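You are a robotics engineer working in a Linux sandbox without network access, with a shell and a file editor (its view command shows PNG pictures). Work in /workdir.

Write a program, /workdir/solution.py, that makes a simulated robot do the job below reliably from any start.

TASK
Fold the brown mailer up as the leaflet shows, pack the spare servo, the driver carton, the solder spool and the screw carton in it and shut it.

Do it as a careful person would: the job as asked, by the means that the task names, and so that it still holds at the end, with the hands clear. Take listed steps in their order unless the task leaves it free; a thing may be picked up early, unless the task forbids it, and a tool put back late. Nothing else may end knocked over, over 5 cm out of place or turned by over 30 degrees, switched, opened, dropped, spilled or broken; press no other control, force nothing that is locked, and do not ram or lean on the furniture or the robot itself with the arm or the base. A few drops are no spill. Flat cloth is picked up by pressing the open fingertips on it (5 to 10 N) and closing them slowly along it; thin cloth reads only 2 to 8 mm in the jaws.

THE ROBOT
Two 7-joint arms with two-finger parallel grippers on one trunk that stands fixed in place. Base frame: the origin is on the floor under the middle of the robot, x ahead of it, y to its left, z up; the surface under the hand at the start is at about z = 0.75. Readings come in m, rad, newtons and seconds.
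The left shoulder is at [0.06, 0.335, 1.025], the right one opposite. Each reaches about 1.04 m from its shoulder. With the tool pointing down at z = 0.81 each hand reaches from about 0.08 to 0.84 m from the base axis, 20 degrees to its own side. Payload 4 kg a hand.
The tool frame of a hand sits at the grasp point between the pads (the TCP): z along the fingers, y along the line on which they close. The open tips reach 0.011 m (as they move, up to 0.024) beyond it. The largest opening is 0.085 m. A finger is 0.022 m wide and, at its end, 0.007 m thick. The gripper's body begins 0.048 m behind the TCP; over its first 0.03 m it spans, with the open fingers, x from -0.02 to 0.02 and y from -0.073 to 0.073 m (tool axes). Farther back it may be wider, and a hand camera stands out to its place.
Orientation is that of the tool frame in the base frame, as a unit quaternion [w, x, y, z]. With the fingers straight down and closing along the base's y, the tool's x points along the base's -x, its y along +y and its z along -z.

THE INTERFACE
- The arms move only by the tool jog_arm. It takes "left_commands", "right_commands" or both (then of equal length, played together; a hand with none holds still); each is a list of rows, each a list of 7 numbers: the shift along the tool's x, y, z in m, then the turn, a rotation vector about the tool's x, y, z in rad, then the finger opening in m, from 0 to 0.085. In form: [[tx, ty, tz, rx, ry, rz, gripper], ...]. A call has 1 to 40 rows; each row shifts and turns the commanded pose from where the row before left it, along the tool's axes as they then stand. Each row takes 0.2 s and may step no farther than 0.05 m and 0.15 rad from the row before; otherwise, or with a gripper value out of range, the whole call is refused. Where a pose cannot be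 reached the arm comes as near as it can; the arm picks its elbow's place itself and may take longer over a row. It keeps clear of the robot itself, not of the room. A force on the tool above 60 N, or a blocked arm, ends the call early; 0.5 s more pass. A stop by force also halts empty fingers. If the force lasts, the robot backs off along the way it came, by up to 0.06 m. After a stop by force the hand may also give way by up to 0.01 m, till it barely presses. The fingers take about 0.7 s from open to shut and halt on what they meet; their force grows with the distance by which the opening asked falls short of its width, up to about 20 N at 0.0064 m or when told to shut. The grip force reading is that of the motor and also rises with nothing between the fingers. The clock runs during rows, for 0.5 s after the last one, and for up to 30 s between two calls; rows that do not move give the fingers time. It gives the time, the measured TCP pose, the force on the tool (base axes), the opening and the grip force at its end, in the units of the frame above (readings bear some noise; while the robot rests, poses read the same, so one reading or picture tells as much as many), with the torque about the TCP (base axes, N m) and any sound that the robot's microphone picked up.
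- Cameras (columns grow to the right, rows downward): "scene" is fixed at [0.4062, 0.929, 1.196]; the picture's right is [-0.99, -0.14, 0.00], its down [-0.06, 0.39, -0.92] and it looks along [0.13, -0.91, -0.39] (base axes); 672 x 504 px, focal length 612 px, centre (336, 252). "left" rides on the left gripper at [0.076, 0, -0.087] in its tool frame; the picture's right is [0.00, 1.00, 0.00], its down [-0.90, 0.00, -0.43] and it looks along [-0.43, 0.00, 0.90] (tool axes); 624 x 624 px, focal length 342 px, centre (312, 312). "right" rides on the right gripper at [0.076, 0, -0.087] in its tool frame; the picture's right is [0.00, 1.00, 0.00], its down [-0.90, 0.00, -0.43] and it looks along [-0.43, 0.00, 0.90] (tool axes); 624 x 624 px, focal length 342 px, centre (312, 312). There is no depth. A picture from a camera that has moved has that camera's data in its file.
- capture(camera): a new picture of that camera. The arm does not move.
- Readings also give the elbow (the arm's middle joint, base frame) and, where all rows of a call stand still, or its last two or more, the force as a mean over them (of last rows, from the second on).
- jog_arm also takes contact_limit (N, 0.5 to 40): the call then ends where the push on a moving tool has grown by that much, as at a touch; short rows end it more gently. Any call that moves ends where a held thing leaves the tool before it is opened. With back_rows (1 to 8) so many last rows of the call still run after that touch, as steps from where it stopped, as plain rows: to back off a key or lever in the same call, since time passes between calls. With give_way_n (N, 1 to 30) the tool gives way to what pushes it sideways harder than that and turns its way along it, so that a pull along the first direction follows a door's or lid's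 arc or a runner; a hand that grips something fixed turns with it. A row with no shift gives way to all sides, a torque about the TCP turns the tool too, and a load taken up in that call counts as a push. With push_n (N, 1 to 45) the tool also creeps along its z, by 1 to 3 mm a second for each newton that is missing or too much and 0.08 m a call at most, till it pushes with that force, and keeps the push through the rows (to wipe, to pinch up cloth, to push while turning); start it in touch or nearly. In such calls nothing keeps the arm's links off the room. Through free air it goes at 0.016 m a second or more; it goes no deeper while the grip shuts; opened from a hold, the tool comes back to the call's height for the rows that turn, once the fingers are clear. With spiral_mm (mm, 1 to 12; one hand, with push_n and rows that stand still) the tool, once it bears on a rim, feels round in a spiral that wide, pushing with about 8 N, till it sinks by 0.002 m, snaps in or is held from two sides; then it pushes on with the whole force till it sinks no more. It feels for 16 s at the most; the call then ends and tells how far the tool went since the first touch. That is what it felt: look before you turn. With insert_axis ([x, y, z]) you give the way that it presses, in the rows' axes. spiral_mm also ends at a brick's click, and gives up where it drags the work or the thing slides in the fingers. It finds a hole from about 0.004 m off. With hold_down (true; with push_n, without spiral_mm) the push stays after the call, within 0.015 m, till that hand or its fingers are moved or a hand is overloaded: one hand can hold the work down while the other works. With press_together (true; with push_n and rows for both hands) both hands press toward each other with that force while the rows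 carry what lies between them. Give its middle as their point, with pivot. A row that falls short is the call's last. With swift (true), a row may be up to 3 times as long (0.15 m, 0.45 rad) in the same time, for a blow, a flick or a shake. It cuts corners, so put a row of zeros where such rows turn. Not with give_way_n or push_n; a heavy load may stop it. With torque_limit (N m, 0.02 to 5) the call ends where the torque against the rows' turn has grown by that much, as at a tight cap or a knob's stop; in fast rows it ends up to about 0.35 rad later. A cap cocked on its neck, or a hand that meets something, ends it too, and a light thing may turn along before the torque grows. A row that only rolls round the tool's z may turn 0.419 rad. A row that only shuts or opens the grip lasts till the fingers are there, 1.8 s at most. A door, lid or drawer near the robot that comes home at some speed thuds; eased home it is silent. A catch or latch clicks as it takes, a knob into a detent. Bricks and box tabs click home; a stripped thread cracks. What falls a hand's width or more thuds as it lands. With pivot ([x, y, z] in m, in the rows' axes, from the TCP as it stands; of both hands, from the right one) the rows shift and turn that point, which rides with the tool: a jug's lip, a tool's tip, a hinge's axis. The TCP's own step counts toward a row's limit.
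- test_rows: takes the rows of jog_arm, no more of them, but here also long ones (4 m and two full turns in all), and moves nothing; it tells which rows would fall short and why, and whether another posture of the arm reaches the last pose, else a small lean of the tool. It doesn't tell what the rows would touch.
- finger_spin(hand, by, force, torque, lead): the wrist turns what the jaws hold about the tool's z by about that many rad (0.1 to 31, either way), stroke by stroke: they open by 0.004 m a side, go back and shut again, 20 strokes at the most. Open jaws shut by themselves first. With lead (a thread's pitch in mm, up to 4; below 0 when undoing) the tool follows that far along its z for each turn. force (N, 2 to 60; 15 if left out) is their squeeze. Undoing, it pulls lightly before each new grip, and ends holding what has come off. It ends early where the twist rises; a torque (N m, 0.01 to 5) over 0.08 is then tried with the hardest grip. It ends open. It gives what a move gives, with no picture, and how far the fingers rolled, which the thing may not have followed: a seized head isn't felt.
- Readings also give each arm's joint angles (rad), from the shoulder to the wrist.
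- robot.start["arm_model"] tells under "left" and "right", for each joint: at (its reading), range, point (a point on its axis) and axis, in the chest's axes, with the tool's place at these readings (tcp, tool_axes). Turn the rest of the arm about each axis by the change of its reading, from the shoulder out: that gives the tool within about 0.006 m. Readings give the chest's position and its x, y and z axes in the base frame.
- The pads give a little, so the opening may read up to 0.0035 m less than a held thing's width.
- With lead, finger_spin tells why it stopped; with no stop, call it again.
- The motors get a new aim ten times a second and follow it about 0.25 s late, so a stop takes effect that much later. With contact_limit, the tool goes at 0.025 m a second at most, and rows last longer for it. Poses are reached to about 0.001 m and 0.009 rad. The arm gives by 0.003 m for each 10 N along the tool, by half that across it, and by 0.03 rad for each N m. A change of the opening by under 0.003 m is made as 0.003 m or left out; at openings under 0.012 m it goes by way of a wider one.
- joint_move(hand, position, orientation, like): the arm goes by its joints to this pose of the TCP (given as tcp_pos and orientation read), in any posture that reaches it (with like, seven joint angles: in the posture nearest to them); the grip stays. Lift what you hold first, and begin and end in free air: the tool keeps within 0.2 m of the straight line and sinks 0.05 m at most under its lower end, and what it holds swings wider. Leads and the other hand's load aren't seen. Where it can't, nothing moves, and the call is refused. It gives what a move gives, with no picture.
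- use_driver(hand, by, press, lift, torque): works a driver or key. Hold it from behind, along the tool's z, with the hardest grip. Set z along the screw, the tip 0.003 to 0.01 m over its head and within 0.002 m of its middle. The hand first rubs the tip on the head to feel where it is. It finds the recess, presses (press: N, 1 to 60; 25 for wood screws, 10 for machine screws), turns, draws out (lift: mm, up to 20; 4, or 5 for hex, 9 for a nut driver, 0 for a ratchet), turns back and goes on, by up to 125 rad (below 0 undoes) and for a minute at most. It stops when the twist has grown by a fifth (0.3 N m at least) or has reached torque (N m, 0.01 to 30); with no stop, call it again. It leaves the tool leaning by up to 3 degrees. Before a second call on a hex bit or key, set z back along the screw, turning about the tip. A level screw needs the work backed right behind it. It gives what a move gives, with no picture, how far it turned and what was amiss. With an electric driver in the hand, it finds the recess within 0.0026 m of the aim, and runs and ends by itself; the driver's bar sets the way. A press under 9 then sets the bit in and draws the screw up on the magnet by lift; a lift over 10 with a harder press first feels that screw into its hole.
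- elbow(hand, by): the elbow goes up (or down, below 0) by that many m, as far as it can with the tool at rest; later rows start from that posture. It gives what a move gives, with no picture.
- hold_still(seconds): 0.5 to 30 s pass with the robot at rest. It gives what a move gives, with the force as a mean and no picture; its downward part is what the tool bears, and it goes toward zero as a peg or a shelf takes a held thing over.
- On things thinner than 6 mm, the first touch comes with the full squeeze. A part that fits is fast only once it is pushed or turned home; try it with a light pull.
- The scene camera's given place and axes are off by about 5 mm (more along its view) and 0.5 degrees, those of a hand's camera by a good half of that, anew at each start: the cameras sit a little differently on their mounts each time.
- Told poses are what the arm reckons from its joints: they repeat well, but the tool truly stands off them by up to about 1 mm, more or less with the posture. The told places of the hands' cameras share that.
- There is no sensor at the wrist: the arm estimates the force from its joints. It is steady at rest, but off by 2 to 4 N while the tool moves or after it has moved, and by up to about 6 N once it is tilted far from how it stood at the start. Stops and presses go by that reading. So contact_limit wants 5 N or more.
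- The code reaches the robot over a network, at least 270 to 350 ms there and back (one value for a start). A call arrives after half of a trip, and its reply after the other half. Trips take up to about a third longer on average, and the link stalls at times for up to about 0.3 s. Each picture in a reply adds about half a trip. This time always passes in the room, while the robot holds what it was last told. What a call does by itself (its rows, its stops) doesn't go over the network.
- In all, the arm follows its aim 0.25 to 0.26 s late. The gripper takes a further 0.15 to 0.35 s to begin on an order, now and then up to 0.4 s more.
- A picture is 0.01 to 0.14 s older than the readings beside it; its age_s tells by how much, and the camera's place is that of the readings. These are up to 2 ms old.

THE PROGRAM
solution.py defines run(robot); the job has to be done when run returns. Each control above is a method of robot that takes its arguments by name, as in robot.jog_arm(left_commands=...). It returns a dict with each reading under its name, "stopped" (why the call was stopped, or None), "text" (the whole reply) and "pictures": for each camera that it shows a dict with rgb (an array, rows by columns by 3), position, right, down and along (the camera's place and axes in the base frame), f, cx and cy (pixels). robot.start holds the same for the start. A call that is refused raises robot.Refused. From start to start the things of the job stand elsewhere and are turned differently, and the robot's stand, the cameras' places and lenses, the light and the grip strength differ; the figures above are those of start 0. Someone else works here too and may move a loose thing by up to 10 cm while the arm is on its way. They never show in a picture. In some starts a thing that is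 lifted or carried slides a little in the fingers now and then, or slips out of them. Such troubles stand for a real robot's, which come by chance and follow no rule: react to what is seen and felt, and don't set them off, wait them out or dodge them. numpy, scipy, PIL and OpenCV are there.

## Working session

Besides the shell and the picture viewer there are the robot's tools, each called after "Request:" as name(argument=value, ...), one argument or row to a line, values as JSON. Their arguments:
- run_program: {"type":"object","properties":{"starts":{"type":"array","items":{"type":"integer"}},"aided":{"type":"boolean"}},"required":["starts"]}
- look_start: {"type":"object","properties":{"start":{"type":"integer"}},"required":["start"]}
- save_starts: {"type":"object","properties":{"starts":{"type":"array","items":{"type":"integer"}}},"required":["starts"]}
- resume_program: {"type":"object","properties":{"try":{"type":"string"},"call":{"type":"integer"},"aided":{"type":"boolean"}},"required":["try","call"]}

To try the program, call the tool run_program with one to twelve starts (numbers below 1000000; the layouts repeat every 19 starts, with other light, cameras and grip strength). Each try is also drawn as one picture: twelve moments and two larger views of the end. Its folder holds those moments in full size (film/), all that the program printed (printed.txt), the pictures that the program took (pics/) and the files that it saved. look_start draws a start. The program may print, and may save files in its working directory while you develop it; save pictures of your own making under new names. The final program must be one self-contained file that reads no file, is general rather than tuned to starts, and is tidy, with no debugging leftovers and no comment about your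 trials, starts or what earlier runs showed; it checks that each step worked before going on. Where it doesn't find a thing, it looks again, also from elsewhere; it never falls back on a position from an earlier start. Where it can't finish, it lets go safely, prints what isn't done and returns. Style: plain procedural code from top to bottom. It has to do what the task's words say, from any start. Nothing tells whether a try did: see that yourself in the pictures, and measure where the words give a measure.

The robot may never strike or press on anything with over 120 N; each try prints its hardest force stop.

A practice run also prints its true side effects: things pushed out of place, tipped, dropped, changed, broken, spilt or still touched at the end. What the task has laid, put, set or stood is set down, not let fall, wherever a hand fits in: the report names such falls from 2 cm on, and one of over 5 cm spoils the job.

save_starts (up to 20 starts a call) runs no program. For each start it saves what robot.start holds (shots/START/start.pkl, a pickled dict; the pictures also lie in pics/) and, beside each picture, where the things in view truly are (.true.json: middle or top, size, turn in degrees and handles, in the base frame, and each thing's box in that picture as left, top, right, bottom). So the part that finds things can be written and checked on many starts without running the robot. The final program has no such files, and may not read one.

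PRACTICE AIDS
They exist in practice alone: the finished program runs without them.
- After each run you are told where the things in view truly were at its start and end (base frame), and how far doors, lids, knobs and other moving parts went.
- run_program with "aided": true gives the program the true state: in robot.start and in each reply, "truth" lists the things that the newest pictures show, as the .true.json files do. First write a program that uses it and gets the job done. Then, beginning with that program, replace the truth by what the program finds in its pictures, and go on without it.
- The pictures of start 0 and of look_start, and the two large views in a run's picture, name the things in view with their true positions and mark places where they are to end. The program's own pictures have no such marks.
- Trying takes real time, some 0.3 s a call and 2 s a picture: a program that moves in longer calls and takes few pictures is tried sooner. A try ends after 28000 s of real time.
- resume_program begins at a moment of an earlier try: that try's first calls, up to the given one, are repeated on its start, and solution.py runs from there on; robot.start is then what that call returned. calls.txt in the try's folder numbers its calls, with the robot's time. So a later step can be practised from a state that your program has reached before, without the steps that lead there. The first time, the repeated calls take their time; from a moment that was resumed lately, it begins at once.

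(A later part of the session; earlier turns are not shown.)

```bash
cd /workdir && wc -l src/* && cat src/g_pack.py
```

```text
  121 src/a_head.py
  156 src/b_vis.py
  154 src/c_move.py
  151 src/d_survey.py
  118 src/e_place.py
  411 src/f_fold.py
  259 src/g_pack.py
   76 src/h_shut.py
   83 src/x_run.py
 1529 total


# ---------------------------------------------------------------- packing

# Each spare's size along u and v as it is to lie in the mailer, its height and its place there.
# The places leave room for the fingers, and for the lid's wings and flap to come down.
SPARES = {'spare servo': ((54, 36), 20, (-28, 24)), 'driver carton': ((50, 36), 17, (-29, -17)),
          'solder spool': ((40, 40), 18, (34, 32)), 'screw carton': ((32, 48), 17, (32, -17))}
BOARD = 6
SEARCH_POSTS = [(400, -130), (490, -130), (340, -190), (420, 20)]


def spare_colours(view, name):
    """The pixels of a spare's bright mark, those of all its colours, and those of the picking board."""
    red, green, blue = np.moveaxis(np.log(view['rgb'] + 4), 2, 0)
    a, b, tint = red - green, blue - green, view['warmth'] - S['table warmth'][view['hand']]
    light = green - np.percentile(green, 80)
    marks = {'spare servo': (a > 0.12) & (b > 0.25), 'driver carton': (a > 0.6) & (b > -0.3),
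             'solder spool': (a < -0.55) & (b < -0.3), 'screw carton': (a < -0.25) & (b > 0.2)}
    label = cv2.morphologyEx(np.uint8(marks['screw carton']), cv2.MORPH_CLOSE, np.ones((45, 45))) > 0
    bodies = {'spare servo': (light < -0.75) & (np.abs(a) < 0.2) & (tint < 0.1),
              'driver carton': (light > -0.45) & (tint < -0.05) & (a > -0.15) & (b < 0.1) & ~label}
    return marks[name], marks[name] | bodies.get(name, False), (a < -0.3) & (np.abs(b + 0.08) < 0.15)


def find_spare(view, name, near, radius, floor=BOARD):
    """The likeliest patch of a spare's colours: its middle, its long axis and what it lies on."""
    xs, ys = (c + np.arange(-radius, radius, 1.0) for c in near)
    mark, body, board = (top_view(view, np.float32(mask), xs, ys, TABLE + floor + SPARES[name][1]) > 0.5
                         for mask in spare_colours(view, name))
    body = cv2.morphologyEx(np.uint8(body & (xs > S['edge'])[:, None]), cv2.MORPH_CLOSE, np.ones((3, 3)))
    patches = []
    for outline in cv2.findContours(body, cv2.RETR_EXTERNAL, cv2.CHAIN_APPROX_SIMPLE)[0]:
        if 25 < max(cv2.minAreaRect(outline)[1]) < 78:
            patch = cv2.fillConvexPoly(np.zeros_like(body), cv2.convexHull(outline), 1)
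            away = np.linalg.norm(np.argwhere(patch).mean(0) - radius)
            if (patch & body).sum() > 350:
                patches.append((away - 1000 * ((patch & mark).sum() > 80), len(patches), patch))
    if not patches:
        return None
    rank, _, patch = min(patches)
    _, sides, turn = cv2.minAreaRect(np.float32(np.argwhere(patch & mark if rank < 0 else patch)))
    axes = rot(UP, turn + 90 * (sides[0] > sides[1]))[:2, :2]
    low, high = np.percentile(np.argwhere(patch) @ axes, (0.3, 99.7), axis=0)
    around = cv2.dilate(patch, np.ones((17, 17))) > patch
    return {'middle': axes @ (low + high) / 2 + (xs[0], ys[0]), 'axis': axes[:, 1],
            'marked': rank < 0, 'floor': BOARD * (board[around].mean() > 0.3)}


def on_plan(point):
    """A table point's (u, v) in the mailer's frame."""
    origin, axes = box_frame()
    return (point - origin[:2]) @ axes[:2, :2]


def in_mailer(point):
    return (np.abs(on_plan(point)) < (75, 53)).all()


def by_mailer(point):
    """Whether a hand that takes something from this point would catch the mailer."""
    return (np.abs(on_plan(point) - (0, 20)) < (165, 150)).all()


def over_slot(u, v, z, lean=0, opening=0, width=0):
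    """Over a place in the mailer, leaning toward its middle so that the knuckles clear the side wall."""
    place, tool, _ = pose((u, v, z), TO_FRONT, leaning(-np.sign(u), 0, lean), width or opening)
    return place, tool, opening


def watching():
    """The left hand, out of the way, with all of the mailer in its camera's view."""
    return pose((-195, -45, 130), (1, 0, 0), leaning(-1, 0, 42))


def is_astray():
    """Whether the mailer lies too far from where both hands can work on it."""
    return np.hypot(BOX['x'] - 385, BOX['y'] - 170) > 50 or abs(wrap(BOX['yaw'] - WORK_YAW)) > 15


def on_side_wall(side, z):
    """A hand's upper fingertip on the top of a side wall, clear of the lid and its wing."""
    s, c = sincos(32)
    return pose((side * (83.5 + 42.5 * c), 10, 59 + z - 42.5 * s), TO_FRONT, leaning(side, 0, 32), 85)


def hold_down(side):
    hand = hands_for(side)[0]
    move({hand: [shifted(on_side_wall(side, 60), (side * 40, 0, 0))]})
    press(hand, lambda z: on_side_wall(side, z), 16)


def lift_off(side):
    move({hands_for(side)[0]: [on_side_wall(side, 10), shifted(on_side_wall(side, 40), (side * 50, 0, 0)), beside(side)]})


def drag(start, goal):
    """Slides a spare within the mailer by a fingertip on its top."""
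    def at(point, z):
        return pose((*point, z), TO_FRONT, leaning(-np.clip(point[0] / 45, -1, 1), 0, 8))

    hold_down(-1)
    move({'right': [at(start, 90), at(start, 60)]}, settle=1)
    lower('right', at(start, 12))
    top = fingertips('right')[2]
    move({'right': [at(start, top - 4), at(goal, top - 4)]}, step=6, settle=1)
    move({'right': [at(goal, 80)]})
    lift_off(-1)


def is_packed(name):
    """Whether a spare lies in the mailer. One that lies off its place there is slid to it."""
    if not in_mailer(S['aim']['right'][0][:2]):
        move({'right': [raised('right', 110), over_slot(170, -20, 130)]})
    for slides_left in (2, 1, 0):
        stand_by(lambda: {'left': [watching()], 'right': [raised('right', 110), over_slot(0, 20, 150, opening=85)]})
        spare = find_spare(take_view('right'), name, (BOX['x'], BOX['y']), 80, 3)
        if spare is None or not in_mailer(spare['middle']):
            return False
        if not slides_left or np.linalg.norm(on_plan(spare['middle']) - SPARES[name][2]) < 10:
            return True
        drag(on_plan(spare['middle']), SPARES[name][2])


def locate_spare(name):
    """Looks for a spare on the table, from several places if need be, and then from right above it."""
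    for trusting in (False, True):
        for post in SEARCH_POSTS:
            move({'right': [raised('right', 130), table_pose(*post, 300, 85)]}, settle=1)
            spare = find_spare(take_view('right'), name, S.get(name, post), 330)
            if spare is None or not (spare['marked'] or trusting) or in_mailer(spare['middle']):
                continue
            x, y = spare['middle']
            move({'right': [table_pose(x + 76, min(y, BOX['y'] - 165), 130, 85)]}, settle=1)
            spare = find_spare(take_view('right'), name, spare['middle'], 150)
            if spare is not None and not in_mailer(spare['middle']):
                S[name] = spare['middle']
                return spare
    raise Trouble(f'the {name} was not found')


def lower(hand, goal, newtons=6):
    """Goes straight to a pose unless it touches something, twice at the same place. Tells by how much it fell short."""
    short = np.inf
    for _ in range(6):
        start, before = S['aim'][hand], short
        track = [between(hand, start, goal, t) for t in np.linspace(0, 1, 1 + rows_needed(hand, start, goal, 5, 3))]
        rows = list(map(row_between, track, track[1:]))
        take_reply(S['robot'].jog_arm(**{hand + '_commands': rows}, contact_limit=newtons))
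        S['aim'][hand] = goal
        if S['reply']['stopped'] or 'out of reach' in S['reply']['text']:
            S['aim'] = {name: (*measured(name), aim[2]) for name, aim in S['aim'].items()}
        short = np.linalg.norm(S['aim'][hand][0] - goal[0])
        if short < 4 or short > before - 2:
            break
    return short


def upright_enough(point, azimuth):
    """The tool's axes over a table point, nodded just so far that the wrist does not come too near its shoulder."""
    for nod in (0, 6, -6, 12, -12, 18, -18, 24, -24):
        tool = table_pose(0, 0, 0, 0, azimuth)[1] @ rot((0, 1, 0), nod)
        if np.linalg.norm(np.r_[point - SHOULDERS['right'], TABLE + 10 - SHOULDER_HEIGHT] - 330 * tool[:, 2]) > 252:
            return tool
    return None


def pick_up(name):
    """Takes a spare as it is to lie in the mailer or, where there is no room for that, in some other way.

    Tells how high over its underside the fingertips are and whether it has to be taken anew, or None.
    """
    sizes, height, _ = SPARES[name]
    seen_before = S.get(name, np.inf)
    spare = locate_spare(name)
    if by_mailer(spare['middle']):
        while_held(1)
        spare = locate_spare(name)
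        if by_mailer(spare['middle']):
            raise Trouble(f'the {name} lies too close to the mailer')
    axis = (0, 1) if name == 'solder spool' and spare['marked'] else spare['axis']

    def at(z, opening=None):
        place = np.r_[spare['middle'], TABLE + spare['floor'] + z] - tool[:, 2] * tip_reach(width)
        return place, tool, width + 14 if opening is None else opening

    for across, width in enumerate(sizes):
        azimuth = (np.degrees(np.arctan2(axis[1], axis[0])) + 70 + 90 * (across + (sizes[0] < sizes[1]))) % 180 + 20
        tool = upright_enough(spare['middle'], azimuth)
        if tool is None:
            continue
        move({'right': [at(110), at(height + 22)]}, settle=1)
        if np.linalg.norm(spare['middle'] - seen_before) > 4:
            again = find_spare(take_view('right'), name, spare['middle'], 60, spare['floor'])
            if again is None or np.linalg.norm(again['middle'] - spare['middle']) > 9:
                return None
        short = lower('right', at(8))
        if short < 4:
            move({'right': [at(8 + short, 0)]}, settle=5)
            if grip_width('right') > 12:
                return 8 + short, across or tool[2, 2] > -0.99 or is_astray()
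            move({'right': [at(8 + short)] * 4 + [at(60)]})
            return None
        move({'right': [at(60)]})
    raise Trouble(f'the fingers find no room beside the {name}')


def set_aside(name, grip_height):
    """Sets the held spare down on the nearest bare part of the table, to be taken again from there."""
    spots = np.stack(np.meshgrid(np.arange(S['edge'] + 50, 600, 10), np.arange(-330, -39, 10)), -1).reshape(-1, 2)
    spots = spots[np.linalg.norm(spots - SHOULDERS['right'], axis=1) > 280]
    S[name] = spots[np.argmin(np.linalg.norm(spots - S[name], axis=1) - 20 * np.minimum(room(spots), 50))]
    width, tool = grip_width('right'), S['aim']['right'][1]

    def at(z, opening=0):
        return np.r_[S[name], TABLE + z] - tool[:, 2] * tip_reach(width), tool, opening

    move({'right': [raised('right', 60), at(60), at(40)]}, step=30)
    lower('right', at(grip_height - 1))
    move({'right': [shifted(S['aim']['right'], opening=width + 12)] * 5 + [at(60, width + 12)]})


def put_in(name, grip_height):
    """Carries the held spare over the side wall and sets it down by touch."""
    u, v = SPARES[name][2]
    width = grip_width('right')

    def at(u, v, z, lean=8, opening=0):
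        return over_slot(u, v, z, lean, opening, width)

    look(hands=['left'])
    if is_astray():
        raise Trouble('the mailer has been moved')
    for path in ([raised('right', 55)], [raised('right', 85), at(170, -20, 85, 0)],
                 [at(u, -15, 85, 0), at(u, min(v, 26), 80), at(u, min(v, 26), 58)]):
        move({'right': path}, step=30)
        if grip_width('right') < 12:
            return
    lower('right', at(u, v, grip_height + width / 14))
    move({'right': [shifted(S['aim']['right'], opening=width + 5)]}, settle=4)
    move({'right': [at(0.7 * u, v, 70, 8, width + 5), at(0.7 * u, -15, 110, 0, width + 5)]})


def pack(name):
    for attempt in range(6):
        if is_astray():
            while_held(-1)
        move({'left': [watching()]})
        if attempt == 0 and name in S and is_packed(name):
            return
        grip = pick_up(name)
        if grip is not None:
            grip_height, anew = grip
            S.update(carrying=True, filled=True)
            (set_aside if anew else put_in)(name, grip_height)
            S['carrying'] = False
            if not anew and is_packed(name):
                return
    raise Trouble(f'the {name} could not be put in')
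```

```bash
cd /workdir && cat src/a_head.py src/c_move.py src/x_run.py
```

```text
"""Fold the brown mailer, pack four spares in it and shut it.

Lengths are in mm and angles in degrees. The mailer's own frame has u along its
long side, v toward the lid and z up; it is worked on with the lid away from the robot.
"""
import re

import cv2
import numpy as np
from scipy.optimize import least_squares
from scipy.sparse import csr_matrix
from scipy.sparse.csgraph import dijkstra
from scipy.spatial.transform import Rotation

TABLE = 750.0
UP = np.array([0.0, 0.0, 1.0])
HANDS = ('left', 'right')

S = {}          # robot, newest reply, commanded poses, camera corrections, table map
BOX = {}        # the mailer: x, y, yaw and the angle of each crease
LOOSE = {}      # creases that stand free, each with its least and greatest likely angle


# ---------------------------------------------------------------- geometry

def sincos(deg):
    return np.sin(np.radians(deg)), np.cos(np.radians(deg))


def rot(axis, deg):
    x, y, z = np.asarray(axis, float) / np.linalg.norm(axis)
    k = np.array([[0, -z, y], [z, 0, -x], [-y, x, 0]])
    s, c = sincos(deg)
    return np.eye(3) + s * k + (1 - c) * k @ k


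def frame(z, x):
    z = np.asarray(z, float) / np.linalg.norm(z)
    x = np.asarray(x, float) - z * (z @ x)
    x /= np.linalg.norm(x)
    return np.column_stack([x, np.cross(z, x), z])


def wrap(deg):
    return (deg + 180) % 360 - 180


def box_frame(box=BOX):
    return np.array([box['x'], box['y'], TABLE]), rot(UP, box['yaw'])


# ---------------------------------------------------------------- the blank

def mirrored(points, su, sv=1):
    return np.array(points, float) * (su, sv)


def both_halves(points):
    return np.vstack([mirrored(points, 1), mirrored(points, -1)[::-1]])


def blank_panels():
    """Each panel's parent, a point on its crease, the crease's axis and the flat outline."""
    ear = [(80, 57.5), (126.5, 57.5), (130.3, 60), (130.3, 94.5), (104.5, 108.5), (80, 109.5)]
    wing = [(72, 115), (85, 119), (97, 127), (107, 137), (116, 151), (121, 165.5), (121, 193), (72, 211)]
    inner = [(148, 52), (204.8, 49), (204.8, 37), (208, 37), (208, 20), (204.8, 20)]
    panels = {
        'base': (None, None, None, both_halves([(83, -54), (83, 54)])),
        'front': ('base', (0, -54), (-1, 0),
                  both_halves([(4, -102), (10, -107), (11, -112), (81.5, -112), (81.5, -54)])),
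        'back': ('base', (0, 54), (1, 0), both_halves([(81.5, 54), (81.5, 112)])),
        'lid': ('back', (0, 112), (1, 0), both_halves([(73.5, 112), (73.5, 216.5)])),
        'flap': ('lid', (0, 216.5), (1, 0),
                 both_halves([(68, 216.5), (68, 248), (65.3, 258), (58, 265.3), (48, 268.2)])),
    }
    for side in (-1, 1):
        axis = (0, -side)
        panels['front ear', side] = ('front', (side * 80, 0), axis, mirrored(ear, side, -1))
        panels['back ear', side] = ('back', (side * 80, 0), axis, mirrored(ear, side))
        panels['outer', side] = ('base', (side * 83, 0), axis,
                                 mirrored([(83, -55.5), (141, -55.5), (141, 55.5), (83, 55.5)], side))
        panels['top', side] = (('outer', side), (side * 141, 0), axis,
                               mirrored([(141, -53), (148, -53), (148, 53), (141, 53)], side))
        panels['inner', side] = (('top', side), (side * 148, 0), axis,
                                 np.vstack([mirrored(inner, side), mirrored(inner, side, -1)[::-1]]))
        panels['wing', side] = ('lid', (side * 72, 0), axis, mirrored(wing, side))
    return panels


def along_outline(outline, pitch):
    """Points along a closed outline, and the outline's direction at each."""
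    points, ways = [], []
    for a, b in zip(outline, np.roll(outline, -1, 0)):
        length = np.linalg.norm(b - a)
        n = int(round(length / pitch))
        points += [a + (b - a) * (k + 0.5) / n for k in range(n)]
        ways += [(b - a) / length] * n
    return np.array(points), np.array(ways)


def slab(outline, z0, z1):
    """Corners, rim points and points a little farther along the rim of an upright prism."""
    points, ways = along_outline(outline, 6)
    return [np.vstack([np.c_[p, np.full(len(p), z)] for z in (z0, z1)])
            for p in (np.asarray(outline, float), points, points + ways)]


PANELS = blank_panels()
SLABS = {name: slab(panel[3], 0, 3) for name, panel in PANELS.items()}


def mailer_shape(box):
    """The slabs of all panels in the base frame."""
    origin, axes = box_frame(box)
    placed = {'base': (axes, origin)}
    for name, (parent, point, axis, _) in list(PANELS.items())[1:]:
        R, t = placed[parent]
        p, turn = np.array([*point, 1.5]), rot((*axis, 0), box[name])
        placed[name] = (R @ turn, t + R @ (p - turn @ p))
    return [[part @ R.T + t for part in SLABS[name]] for name, (R, t) in placed.items()]


# ---------------------------------------------------------------- moving
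# A pose is (TCP position, tool axes, finger opening) in the base frame.

DOWN = frame((0, 0, -1), (-1, 0, 0))
FIRST_AZIMUTH = {'left': 150, 'right': -140}    # each wrist turns its camera one full turn on from here
SHOULDERS = {'left': np.array([60, 335]), 'right': np.array([60, -335])}
SHOULDER_HEIGHT = 1025
TO_FRONT, TO_BACK = (0, -1, 0), (0, 1, 0)


class Trouble(Exception):
    """Something that keeps the job from going on."""


def tip_reach(opening):
    return np.sqrt(57.5 ** 2 - (opening / 2 - 5.5) ** 2) - 33.4


def table_pose(x, y, height, opening=0, azimuth=180):
    """Fingers straight down, their tips at a height over the table."""
    return np.array([x, y, TABLE + height + tip_reach(opening)]), rot(UP, azimuth - 180) @ DOWN, opening


def pose(tip, camera, fingers=(0, 0, -1), opening=0):
    """From the point between the fingertips, the camera's side and the fingers' way, in the mailer's frame."""
    origin, axes = box_frame()
    tool = axes @ frame(fingers, camera)
    return origin + axes @ tip - tool[:, 2] * tip_reach(opening), tool, opening


def leaning(du, dv, deg):
    """The fingers' way when the hand leans toward (du, dv)."""
    s, c = sincos(deg)
    return -du * s, -dv * s, -c


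def shifted(start, by=(0, 0, 0), opening=None):
    return start[0] + box_frame()[1] @ by, start[1], start[2] if opening is None else opening


def grip_width(hand):
    return 1000 * S['reply'][hand + '_grip_width']


def felt(hand):
    """The force on a hand, in the mailer's frame."""
    return S['reply'][hand + '_ft_force'] @ box_frame()[1]


def measured(hand):
    w, x, y, z = S['reply'][hand + '_orientation']
    return 1000 * np.array(S['reply'][hand + '_tcp_pos']), Rotation.from_quat([x, y, z, w]).as_matrix()


def fingertips(hand):
    """Where the point between the fingertips truly is, in the mailer's frame."""
    origin, axes = box_frame()
    place, tool = measured(hand)
    return (place + tool[:, 2] * tip_reach(grip_width(hand)) - origin) @ axes


def lean_and_azimuth(hand, tool):
    axis = np.cross(-UP, tool[:, 2])
    lean = axis / max(np.linalg.norm(axis), 1e-12) * np.arctan2(np.linalg.norm(axis), -tool[2, 2])
    x, y, _ = Rotation.from_rotvec(-lean).apply(tool[:, 0])
    return lean, (np.degrees(np.arctan2(y, x)) - FIRST_AZIMUTH[hand]) % 360 + FIRST_AZIMUTH[hand]


def rows_needed(hand, a, b, step, turn):
    (lean_a, azimuth_a), (lean_b, azimuth_b) = (lean_and_azimuth(hand, p[1]) for p in (a, b))
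    if abs(azimuth_b - azimuth_a) < 30:
        angle = 1.05 * np.degrees(Rotation.from_matrix(a[1].T @ b[1]).magnitude())
    else:
        angle = np.degrees(np.linalg.norm(lean_b - lean_a)) + abs(azimuth_b - azimuth_a)
    return int(np.ceil(max(1, np.linalg.norm(b[0] - a[0]) / step, angle / turn) - 1e-6))


def between(hand, a, b, t):
    (lean_a, azimuth_a), (lean_b, azimuth_b) = (lean_and_azimuth(hand, p[1]) for p in (a, b))
    tool = (Rotation.from_rotvec(lean_a + (lean_b - lean_a) * t).as_matrix()
            @ rot(UP, azimuth_a + (azimuth_b - azimuth_a) * t - 180) @ DOWN)
    return a[0] + (b[0] - a[0]) * t, tool, a[2] + (b[2] - a[2]) * t


def row_between(a, b):
    return [*map(float, (b[0] - a[0]) @ a[1] / 1000), *map(float, Rotation.from_matrix(a[1].T @ b[1]).as_rotvec()),
            float(np.clip(b[2] / 1000, 0, 0.085))]


def take_reply(reply):
    S['reply'] = reply


def keep_elbow_in():
    """A wall stands close on the right, so the right elbow is lifted back where it has swung outward."""
    place, tool = measured('right')
    wrist = (place - 334 * tool[:, 2])[:2] - SHOULDERS['right']
    elbow = 1000 * np.array(S['reply']['right_elbow'][:2]) - SHOULDERS['right']
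    swung = np.linalg.det([elbow, wrist]) / np.linalg.norm(wrist)
    if swung > 25 and elbow[1] < 65 and np.linalg.norm(S['reply']['right_ft_force']) < 7:
        take_reply(S['robot'].elbow(hand='right', by=0.2))


def rows_per_call(right_track):
    """So few that the right elbow cannot swing past its shoulder unnoticed."""
    track = [S['aim']['right']] + right_track
    swing = np.cumsum([rows_needed('right', a, b, 5, 1) for a, b in zip(track, track[1:])])
    return min([40, *np.flatnonzero(swing > max(25, (1000 * S['reply']['right_elbow'][1] + 350) / 3))])


def move(paths, step=35, turn=7.4, settle=0, patience=8):
    """Takes each hand through its list of poses, the hands keeping time with each other."""
    tracks = {hand: [S['aim'][hand]] for hand in paths}
    for k in range(max(map(len, paths.values()))):
        legs = {hand: (tracks[hand][-1], path[min(k, len(path) - 1)]) for hand, path in paths.items()}
        n = max(rows_needed(hand, *leg, step, turn) for hand, leg in legs.items())
        for hand, leg in legs.items():
            tracks[hand] += [between(hand, *leg, (i + 1) / n) for i in range(n)]
    tracks = {hand: track[1:] + track[-1:] * settle for hand, track in tracks.items()}
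    while any(tracks.values()):
        count = rows_per_call(tracks.get('right', []))
        batch = {hand: [S['aim'][hand]] + track[:count] for hand, track in tracks.items()}
        take_reply(S['robot'].jog_arm(**{hand + '_commands': list(map(row_between, part, part[1:]))
                                         for hand, part in batch.items()}))
        text, stopped = S['reply']['text'], S['reply']['stopped']
        short = re.findall(r'(left|right) hand out of reach.*?short by ([\d.]+) m', text)
        row = re.search(r'row (\d+)', text) if stopped or short else None
        done = min(int(row.group(1)) if row else count, max(map(len, tracks.values())))
        S['aim'].update({hand: track[done - 1] for hand, track in tracks.items()})
        rest = {hand: [S['aim'][hand]] + tracks.get(hand, [])[done:] for hand in HANDS}
        for hand in HANDS if stopped else dict(short):
            S['aim'][hand] = (*measured(hand), S['aim'][hand][2])
        if stopped and 'left the tool' not in stopped:
            raise Trouble('a move was stopped: ' + stopped)
        if any(float(metres) > 0.02 or patience == 0 for _, metres in short):
            raise Trouble('a pose is out of reach')
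        keep_elbow_in()
        if short and not stopped:
            rest = {hand: path[1:] for hand, path in rest.items() if path[1:]}
        if (stopped or short) and rest:
            return move(rest, step, min(1.1 * turn, 8.4), patience=patience - 1)
        tracks = {hand: track[done:] for hand, track in tracks.items()}


def wait(seconds):
    take_reply(S['robot'].hold_still(seconds=seconds))


def raised(hand, height, opening=None):
    """The hand's aim, lifted straight up till the fingertips are at least that high over the table."""
    place, tool, width = S['aim'][hand]
    return shifted(S['aim'][hand], UP * max(0, TABLE + height - place[2] - tool[2, 2] * tip_reach(width)), opening)



# ---------------------------------------------------------------- the job

def back_off():
    """Sets down what is carried, frees both hands, the upper one first, and takes them up over the mailer."""
    S['aim'] = {hand: (*measured(hand), aim[2]) for hand, aim in S['aim'].items()}
    if S.pop('carrying', False) and grip_width('right') > 12:
        lower('right', shifted(S['aim']['right'], UP * -fingertips('right')[2]))
    for hand in sorted(HANDS, key=lambda hand: -fingertips(hand)[2]):
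        place, tool, opening = S['aim'][hand]
        if grip_width(hand) > opening + 1:
            opening = min(85, grip_width(hand) + 14)
            move({hand: [(place, tool, opening)]}, settle=4)
        if fingertips(hand)[2] < 220:
            move({hand: [(place - 60 * tool[:, 2], tool, opening)]}, step=15)
    move({hand: [raised(hand, 240)] for hand in HANDS})
    move({hand: [table_pose(*path[0][0][:2], 240, 85, lean_and_azimuth(hand, S['aim'][hand][1])[1])] + path
          for hand, path in overhead().items()}, settle=1)


def recover(creases):
    """Clears the hands after a trouble and sees how the mailer stands now."""
    for _ in range(3):
        try:
            if 'room' in S:
                back_off()
                look(creases)
            if BOX['back'] > 50:
                move({hand: [shifted(beside(side), 110 * UP), beside(side)] for side, hand in zip((-1, 1), HANDS)})
            return
        except (Trouble, ValueError, S['robot'].Refused):
            continue


def list_steps():
    """Each step in words, the creases that it may leave half done, and the call that does it."""
    steps = [('find the flat mailer', {}, survey),
             ('slide it to where there is room', {}, place_blank),
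             ('fold up the front wall', {'front': (0, 110)}, fold_front_wall),
             ('fold up the back wall', {'back': (0, 110), 'lid': (-20, 60), 'flap': (0, 90)}, fold_back_wall)]
    for side, hand in zip((-1, 1), HANDS):
        ears = {(ear, side): (-28, 92) for ear in ('front ear', 'back ear')}
        steps.append((f'fold in the {hand} ears', ears, while_held, side, fold_ears))
    return steps + [
        ('lock the left side wall', {('outer', -1): (0, 90)}, while_held, -1, roll_side),
        ('lock the right side wall and fold the right wing', {('outer', 1): (0, 90), ('wing', 1): (0, 95)},
         while_held, 1, roll_side, fold_wing),
        ('fold the left wing and the tuck flap', {('wing', -1): (0, 95), 'lid': (-60, 10), 'flap': (0, 75)},
         while_held, -1, fold_wing, lean_lid_back),
        *[(f'pack the {name}', {}, pack, name) for name in SPARES],
        ('shut the lid', {}, shut_lid)]


def work_through(steps):
    """Does the steps in order, trying again after a trouble. Returns those that are left."""
    troubles = 0
    for _ in range(40):
        if not steps or troubles == 4:
            break
        words, creases, step, *details = steps[0]
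        try:
            step(*details)
            steps, troubles = steps[1:], 0
        except (Trouble, ValueError, S['robot'].Refused) as trouble:
            print(f'While trying to {words}: {trouble}')
            troubles += 1
            recover(creases)
            if troubles == 2 and step is pack and steps[1][2] is pack:
                steps[:2] = steps[1::-1]
        for side in filter(has_sprung, (-1, 1)):
            del LOOSE['outer', side]
            steps.insert(0, ('lock a side wall again', {('outer', side): (0, 90)}, while_held, side, roll_side))
    return steps


def run(robot):
    for table in (S, BOX, LOOSE):
        table.clear()
    S.update(robot=robot, reply=robot.start)
    BOX.update(dict.fromkeys(PANELS, 0))
    left_over = work_through(list_steps())
    print('Not done: ' + '; '.join(step[0] for step in left_over) if left_over else 'The mailer is folded, packed and shut.')
```

```bash
cd /workdir && cat src/f_fold.py
```

```text
# ---------------------------------------------------------------- folding
# A side is -1 (left) or 1 (right). One hand holds the mailer down while the other folds.

LID_CREASE = np.array([55, 59.5])


def hands_for(side):
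    """The hand that works on a side, and the one that holds."""
    return HANDS if side < 0 else HANDS[::-1]


def beside(side):
    """Over one side of the mailer, looking down at it."""
    return pose((side * 170, -40, 150), (-side, 0, 0), leaning(side, 0, 30))


def stand_by(paths, creases=None):
    """Goes along paths that depend on the mailer's place, and again if it has moved meanwhile."""
    for _ in range(4):
        move(paths(), settle=1)
        if look(creases):
            return
    raise Trouble('the mailer does not lie still')


def press(hand, at, newtons, against=0):
    """Presses the fingertips on card, braced against a push along v; `at` gives the pose for a height."""
    low = 3 + 11 * abs(at(0)[1][2, 0])
    move({hand: [at(low + 45), at(low + 7)]})
    move({hand: [at(low - 6)]}, step=5, settle=1)
    for _ in range(4):
        excess = felt(hand) - (0, against, newtons)
        if np.abs(excess[1:]).max() < 3:
            break
        move({hand: [shifted(S['aim'][hand], np.clip(excess / (2.4, 2.2, 2.9), -6, 6))]}, step=4, settle=1)
    if felt(hand)[2] < newtons / 2 or measured(hand)[0][2] > at(low + 5)[0][2]:
        raise Trouble('the fingertips do not bear on the card')


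def kink_edge(hand, way, crease, length, u, tail):
    """Pushes on the edge of a flat panel and, keeping the push, lifts it by friction about its crease.

    A first lift leaves the panel a little raised, so that the second has the edge well up on the finger.
    That one goes on through the tail's points (distance from the crease, height).
    """
    def at(out, z):
        return pose((u, way * (crease + slid + out + 11), z), TO_FRONT)

    def arc():
        return [at((length - 15) * c, (length - 6) * s - 1) for s, c in map(sincos, np.linspace(0, 33, 8))]

    slid = 0
    move({hand: [at(length + 9, 70), at(length + 9, 10)]})
    move({hand: [at(length + 9, -2.5)]}, step=5, settle=1)
    for _ in range(3):
        move({hand: [at(length - 15, -2.5)]}, step=5, settle=1)
        slid = np.clip(way * fingertips(hand)[1] - 11 - crease - length, -16, 4)
    move({hand: arc() + [at(length + 16, 24), at(length + 16, 5), at(length + 10, -1.5), at(length - 15, -1.5)]},
         step=7, settle=2)
    move({hand: arc() + [at(*point) for point in tail]}, step=7)


def on_wall(way, angle, radius, camera, lean=0):
    """Fingertips against the outside of the front (way -1) or back (way 1) wall."""
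    s, c = sincos(angle)
    ls, lc = sincos(lean)
    return pose((25, way * (54 + radius * c + 1.5 * s + 11 * lc), 1.5 + radius * s - 1.5 * c - 11 * ls),
                camera, leaning(0, way, lean))


def fold_front_wall():
    """Card springs back, so each wall is folded well past upright and held there for a while."""
    def holding(z):
        return pose((0, 20, z), TO_BACK, leaning(0, 1, 31), 85)

    def pushing(v, z):
        return pose((25, v, z), TO_FRONT)

    move({'left': [holding(150)]})
    stand_by(lambda: {'left': [holding(150)], 'right': [pushing(-135, 130)]})
    for attempt in range(3):
        press('left', holding, 30, 8)
        kink_edge('right', -1, 54, 58, 25, [(34, 35), (31, 42), (26, 47)])
        move({'right': [on_wall(-1, a, 42, TO_FRONT) for a in np.linspace(90, 153 + 3 * attempt, 10)]}, step=8)
        wait(20)
        move({'right': [on_wall(-1, a, 42, TO_FRONT) for a in np.linspace(140, 85, 6)]
              + [pushing(-100, 45), pushing(-135, 130)]}, step=12)
        move({'left': [holding(20), holding(150)]}, settle=1)
        BOX.update({'front': 87, ('front ear', -1): -8, ('front ear', 1): -8})
        look({'front': (0, 110)})
        if BOX['front'] > 52:
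            return BOX.update(front=87)
    raise Trouble('the front wall does not stay up')


def lift_flap():
    """Stands the tuck flap up, so that the lid and back wall can be raised by it."""
    def holding(z):
        """One finger is on the base, the other stands before the front wall and keeps the blank from sliding."""
        return pose((0, np.interp(z, (16, 50), (-13, -30)), z), (-1, 0, 0), leaning(1, 0, 30), 85)

    move({'left': [pose((-120, 200, 180), TO_BACK, leaning(0, 1, 10)), pose((-60, 260, 160), TO_FRONT)]})
    for _ in range(3):
        move({'left': [pose((0, 270, 140), TO_FRONT)], 'right': [holding(130)]})
        press('right', holding, 16)
        kink_edge('left', 1, 214.5, 55, 0, [(22, 24), (0, 26)])
        move({'left': [pose((0, 262, 30), TO_FRONT), pose((0, 266, 80), TO_FRONT)]}, step=15)
        move({'right': [holding(16), holding(50), holding(120)]})
        BOX['flap'] = 56
        move({'left': [pose((-40, 240, 170), (1, 0, 0), opening=66)], 'right': [on_side_panel(130)]}, settle=1)
        look({'flap': (0, 90), 'lid': (0, 40)})
        if BOX['flap'] > 38:
            return
    raise Trouble('the tuck flap did not come up')


def on_side_panel(z):
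    return pose((168, 0, z), (-1, 0, 0), leaning(1, 0, 30), 70)


def raise_back_wall():
    """Pinches the flap and swings it, taut, about the back wall's crease."""
    def on_flap(angle, opening=0):
        lean = np.interp(angle, (100, 145), (0, 15))
        (s, c), (ls, lc) = sincos(angle), sincos(lean)
        return pose((25, 54 + 163 * c - 22 * ls, 163 * s + 22 * lc), (1, 0, 0), leaning(0, -1, lean), opening)

    first = max(0, BOX['back'] + 0.64 * BOX['lid'] - 3)
    above = [shifted(on_flap(first, 66), (0, np.interp(first, (0, 30), (15, 0)), z)) for z in (58, 0)]
    move({'left': [raised('left', above[0][0][2] - TABLE)] + above})
    move({'left': [on_flap(first, 30), on_flap(first)]}, step=5, settle=4)
    if grip_width('left') < 1:
        raise Trouble('the tuck flap was not caught')
    move({'left': [on_flap(a) for a in np.arange(first + 5, 131, 5)]}, step=18)
    wait(2)
    if grip_width('left') < 1:
        raise Trouble('the tuck flap slipped from the fingers')
    move({'left': [on_flap(a) for a in np.arange(124, 75, -6)]}, step=20)
    move({'left': [on_flap(76, 50)] * 4 + [shifted(on_flap(76, 50), (0, 0, 70))]})


def fold_back_wall():
    def behind(v, z, lean=20):
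        return pose((25, v, z), TO_BACK, leaning(0, 1, lean))

    for attempt in range(3):
        if BOX['back'] + BOX['lid'] + BOX['flap'] < 30:
            lift_flap()
        press('right', on_side_panel, 26)
        if BOX['back'] < 50:
            raise_back_wall()
        else:
            move({'left': [raised('left', 255)]})
        arc = [on_wall(1, angle, radius, TO_BACK, lean)
               for angle, radius, lean in ((85, 48, 20), (100, 47, 18), (120, 45, 8), (135, 45, 0), (147, 45, 0))]
        move({'left': [pose((25, 110, 255), (1, 0, 0)), behind(200, 230, 0), behind(180, 70)]})
        move({'left': arc}, step=10)
        move({'left': [on_wall(1, angle, 45, TO_BACK) for angle in (155, 162 + 2 * attempt)]}, step=5)
        wait(25)
        move({'left': arc[::-1] + [behind(110, 70)]}, step=10)
        move({'left': [behind(170, 90), pose((-190, 170, 150), TO_BACK), beside(-1)]})
        move({'right': [on_side_panel(20), on_side_panel(100), beside(1)]}, settle=1)
        BOX.update({'back': 91, 'lid': 1, 'flap': 4, ('back ear', -1): -24, ('back ear', 1): -24})
        look({'back': (0, 110), 'front': (60, 110)})
        if BOX['back'] > 78:
            return LOOSE.update(back=(74, 98), lid=(-6, 6))
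    raise Trouble('the back wall does not stay up')


def on_front_wall(side, height=0, opening=0, back=0):
    """The holding hand astride the front wall while a side is worked on, above any spares that lie inside."""
    s, c = sincos(30)
    slant = min(back, 60) * sincos(BOX['front'])[1]
    return pose((-side * (16 + back * s), -54 - slant, (33 if 'filled' in S else 8.5) + height + back * c),
                (side, 0, 0), leaning(-side, 0, 30), opening)


def has_sprung(side):
    """Whether a side wall that was locked has come open again."""
    return ('outer', side) in LOOSE and BOX['outer', side] < 73


def take_hold(side):
    """Pinches the front wall, slides the mailer to where that side has room, and presses it down."""
    worker, keeper = hands_for(side)
    for _ in range(3):
        stand_by(lambda: {keeper: [on_front_wall(side, 2, 30, 130)], worker: [beside(side)]}, {'front': (65, 105)})
        if has_sprung(-1) or has_sprung(1):
            raise Trouble('a side wall has sprung open')
        move({keeper: [on_front_wall(side, 2, 30, back) for back in (70, 8, 0)]}, step=20)
        move({keeper: [on_front_wall(side, 2)]}, settle=4)
        if 1 < grip_width(keeper) < 6:
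            break
        let_go(side)
    else:
        raise Trouble('the front wall was not caught')
    needed = [(u, v) for u in (-95, 95) for v in (-70, 0, 100, 200)]
    for s in (-1, 1):
        out = 100 if BOX['outer', s] > 80 else 234 if s == side else 210
        needed += [(s * out, v) for v in range(-56, 57, 14)] + [(s * (out - 22), v) for v in (-100, -80, 80, 100)]
    here = np.array([BOX['x'], BOX['y'], BOX['yaw']])
    station = best_station(needed, (378, 335 if side > 0 else 170), max(372, S['edge'] + 85))
    way = np.r_[station - here[:2], wrap(WORK_YAW - here[2])]
    path = []
    for t in np.linspace(0, 1, 2 + int(np.linalg.norm(way * (1, 1, 3)) / 14)):
        BOX.update(zip(('x', 'y', 'yaw'), here + t * way), front=90)
        path.append((on_front_wall(side, 2), beside(side)))
    move({keeper: [p[0] for p in path], worker: [p[1] for p in path]})
    move({keeper: [on_front_wall(side, -7)]}, step=4, settle=1)
    look(hands=[worker])


def let_go(side):
    worker, keeper = hands_for(side)
    move({keeper: [on_front_wall(side, 1)] + [on_front_wall(side, 1, 26)] * 3
          + [on_front_wall(side, 2, 26, back) for back in (60, 130)]}, step=25)
    move({keeper: [beside(-side)], worker: [beside(side)]}, settle=1)


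def while_held(side, *folds):
    take_hold(side)
    for fold in folds:
        fold(side)
    let_go(side)
    look()


def fold_ears(side):
    """Kinks both ears of a side inward, then drives open fingers between them to fold them far over."""
    worker = hands_for(side)[0]
    ears = ('front ear', side), ('back ear', side)

    def at(out, v, z=14, opening=0):
        return pose((side * out, v, z), (-side, 0, 0), leaning(side, 0, 55), opening)

    def kink(way):
        return [at(74 + 38 * c, way * (62 - 38 * s)) for s, c in map(sincos, (0, 20, 40, 55))]

    for _ in range(2):
        move({worker: [at(150, -95, 80), at(112, -90)]})
        move({worker: kink(-1)}, step=10)
        move({worker: [at(110, -50), at(150, -50, 22), at(150, 94, 22), at(112, 94)]}, step=25)
        move({worker: kink(1)}, step=10)
        move({worker: [at(110, 50), at(150, 50, 22), at(150, 0, 22, 70)]}, step=25, settle=2)
        move({worker: [at(115, 0, 14, 70), at(90, 0, 14, 44), at(70, 0, 14, 44), at(50, 0, 14, 50)]}, step=8)
        wait(3)
        move({worker: [at(120, 0, 14, 50), at(160, 0, 60, 50)]}, step=15)
        move({worker: [beside(side)]}, settle=1)
        BOX.update(dict.fromkeys(ears, 87))
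        look(dict.fromkeys(ears, (-28, 92)), [worker])
        if min(BOX[ear] for ear in ears) > 30:
            return BOX.update(dict.fromkeys(ears, 87))
    raise Trouble('an ear does not stay folded in')


def by_lid(side, out, v, opening=46):
    """Open fingers that reach in from a side, level with the lid's wing."""
    return pose((side * (out + 6), 57 + v, 100), (-side, 0, 0), leaning(side, 0, 55), opening)


def right_back_wall(side):
    """Nudges the back wall upright; while it leans back, its ears keep the side walls from locking."""
    worker = hands_for(side)[0]
    move({worker: [by_lid(side, 150, 8), by_lid(side, 80, 8)]})
    move({worker: [by_lid(side, 80, -38)]}, step=10, settle=15)
    move({worker: [by_lid(side, 80, -4), by_lid(side, 150, -4), beside(side)]}, step=15)


def seat_tabs(side):
    """Presses firmly on the top of a rolled side wall, which snaps its tabs home."""
    worker = hands_for(side)[0]

    def on_top(z, v=15):
        return pose((side * 79, v, 58.5 + z), TO_FRONT, leaning(0, -1, 15))

    move({worker: [on_top(50, -10)]})
    press(worker, on_top, 29)
    move({worker: [on_top(15), on_top(40, -10), beside(side)]}, settle=1)
    BOX.update({('top', side): 92, ('inner', side): 87})
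    look({('outer', side): (0, 95)}, [worker])


def roll_side(side):
    """Sweeps a side wall up, rolls its inner wall over the ears and pinches the tabs into their slots."""
    worker, keeper = hands_for(side)
    chain = {('outer', side): 90, ('top', side): 80, ('inner', side): 100}

    def at(out, z, lean, opening, across, along, v, nod):
        """Puts a point of the hand, given from between the fingertips, at (out, z)."""
        (s, c), (ns, nc) = sincos(lean), sincos(nod)
        return pose((side * (out + across * c - along * s), v, z - across * s - along * c),
                    TO_FRONT, (-side * s * nc, ns, -c * nc), opening)

    def under(out, z, opening=0):
        return at(out, z, 40, opening, opening / 2 + 13, 6, -8, 0)

    def sweeping(angle):
        (s, c), radius = sincos(angle), np.interp(angle, (40, 70), (99, 92))
        return under(83 + radius * c, 1.5 + radius * s, np.interp(angle, (70, 80, 90), (0, 15, 36)))

    def astride(out, z, opening, lean=0, v=15, nod=15):
        return at(out, z, lean, opening, -opening / 2, 0, v, nod)

    def tipped(angle):
        """The holding hand, tipping the mailer about its far edge so that a finger fits under this side."""
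        origin, axes = box_frame()
        place, tool, _ = on_front_wall(side)
        edge, turn = origin + axes @ (-side * 83, 0, 0), rot(axes @ (0, -side, 0), angle)
        return edge + turn @ (place - edge), turn @ tool, 0

    if ('outer', side) in LOOSE and BOX['outer', side] > 80:
        return seat_tabs(side)
    for _ in range(3):
        if ('outer', -side) not in LOOSE:
            right_back_wall(side)
        move({worker: [under(215, 90)], keeper: [on_front_wall(side, -3), tipped(0)]})
        move({worker: [under(222, z) for z in (60, 40, 21)], keeper: [tipped(a) for a in (3, 6, 8)]}, step=20, settle=1)
        free = felt(worker)
        move({worker: [under(189, 21)]}, step=15, settle=1)
        if side * (felt(worker) - free)[0] > 7:
            raise Trouble('the finger did not get under a side wall')
        move({keeper: [tipped(a) for a in (5, 2, 0)] + [on_front_wall(side, -4), on_front_wall(side, -7)]})
        move({worker: [sweeping(a) for a in range(20, 111, 10)]}, step=10)
        move({worker: [astride(85, 48, 36, 38, -4, 3), astride(85, 40, 40, 20, 6, 10), astride(85, 25, 46)]}, step=5)
        move({worker: [astride(85, 13, 38)]}, step=4, settle=2)
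        move({worker: [astride(85, 13, 26), astride(85, 14, 18), astride(83, 15, 8), astride(79.5, 16, 0)]},
             step=2, settle=8)
        shut = grip_width(worker) < 11.5
        move({worker: [astride(89, 16, 20)]}, step=5, settle=4)
        move({worker: [astride(90, 50, 22, 0, 5), astride(90, 95, 22, 0, -10)]}, step=20)
        move({worker: [beside(side)]}, settle=1)
        BOX.update(chain)
        look({('outer', side): (0, 95)}, [worker])
        if shut and BOX['outer', side] > 80:
            LOOSE['outer', side] = (42, 90)
            return seat_tabs(side)
    raise Trouble('a side wall does not lock in its slots')


def fold_wing(side):
    """Pushes a lid wing round with shut fingers, then squeezes it flat on the lid so that it stays square."""
    worker = hands_for(side)[0]

    def path(opening, *points):
        set_back = max(0, 100 * sincos(BOX['back'])[1] - 42 * sincos(BOX['lid'])[0] - 4)
        return {worker: [by_lid(side, out, v + set_back, opening) for out, v in points]}

    if BOX['wing', side] > 80:
        return
    for _ in range(2):
        move(path(0, (150, -40), (150, 24), (106, 24)))
        move(path(0, (104, -2), (96, -16), (84, -26), (72, -30), (58, -30), (46, -26)), step=8, settle=3)
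        move(path(0, (80, -28), (125, -20)), step=15)
        move({worker: path(46, (150, -10))[worker] + [shifted(beside(side), opening=46)]}, settle=1)
        BOX['wing', side] = 74
        look({('wing', side): (0, 95)}, [worker])
        move(path(46, (150, -10), (125, -7)))
        move(path(46, (95, -7), (76, -7), (55, -2), (38, -2)), step=8)
        move(path(0, (38, -2)), settle=16)
        doubled = 4.5 < grip_width(worker) < 11
        move(path(46, *[(38, -3)] * 4, (80, -5), (150, -10)), step=12)
        move({worker: [beside(side)]}, settle=1)
        BOX['wing', side] = 95 if doubled else 50
        look({('wing', side): (0, 95)}, [worker])
        if doubled and BOX['wing', side] > 70:
            return BOX.update({('wing', side): 95})
        BOX['wing', side] = min(BOX['wing', side], 70)
    raise Trouble('a lid wing does not stay folded')


def along_and_out(angle):
    """For a panel tipped forward from upright: the way (v, z) along it, and the way out of its outer face."""
    s, c = sincos(angle)
    return np.array([-s, c]), np.array([c, s])


def push_lid_back():
    """Takes the lid back by the edge of its flap, where that is bent too far to be pinched."""
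    def at_edge(lid, ahead=0, above=0):
        v, z = LID_CREASE + 105 * along_and_out(lid)[0] + 52 * along_and_out(lid + BOX['flap'])[0]
        return pose((-30, v - 11 - ahead, z - 20 + above), TO_FRONT)

    move({'left': [pose((-170, -90, 220), (1, 0, 0)), at_edge(BOX['lid'], 15, 70), at_edge(BOX['lid'], 15)]})
    move({'left': [at_edge(lid) for lid in np.arange(BOX['lid'], -98, -7)]}, step=10, settle=10)
    move({'left': [at_edge(lid) for lid in (-80, -65, -50, -35, -20)] + [at_edge(0, 20), pose((-170, 20, 230), (1, 0, 0))]})


def lean_lid_back(side):
    """Takes the lid back by its flap; this creases the flap and clears the opening."""
    def on_flap(back, lean, opening=0, above=0):
        (s, c), (ls, lc) = sincos(back), sincos(lean)
        return pose((0, 57 + 105 * s - 33 * ls, 59.5 + 105 * c + 33 * lc + above),
                    (1, 0, 0), leaning(0, -1, lean), opening)

    for _ in range(2):
        if BOX['flap'] > 35:
            push_lid_back()
        else:
            first = max(2, -BOX['lid'])
            move({'left': [pose((-170, 20, 250), (1, 0, 0), opening=70), on_flap(first, 0, 70, 50), on_flap(first, 0, 70)]})
            move({'left': [on_flap(first, 0)]}, settle=5)
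            move({'left': list(map(on_flap, np.linspace(first + 8, 85, 9), np.linspace(3, 25, 9)))
                  + list(map(on_flap, np.linspace(80, 42, 5), np.linspace(24, 14, 5)))}, step=12)
            move({'left': [on_flap(42, 14, 50)] * 4 + [on_flap(42, 8, 50, 60), pose((-170, 60, 230), (1, 0, 0))]})
        move({'left': [beside(side)]}, settle=1)
        BOX.update(lid=-42, flap=56)
        look({'lid': (-70, 10), 'flap': (0, 80)}, ['left'])
        if BOX['lid'] < -25:
            return LOOSE.update(lid=(-60, -20), flap=(35, 75))
    raise Trouble('the lid does not stay back')
```

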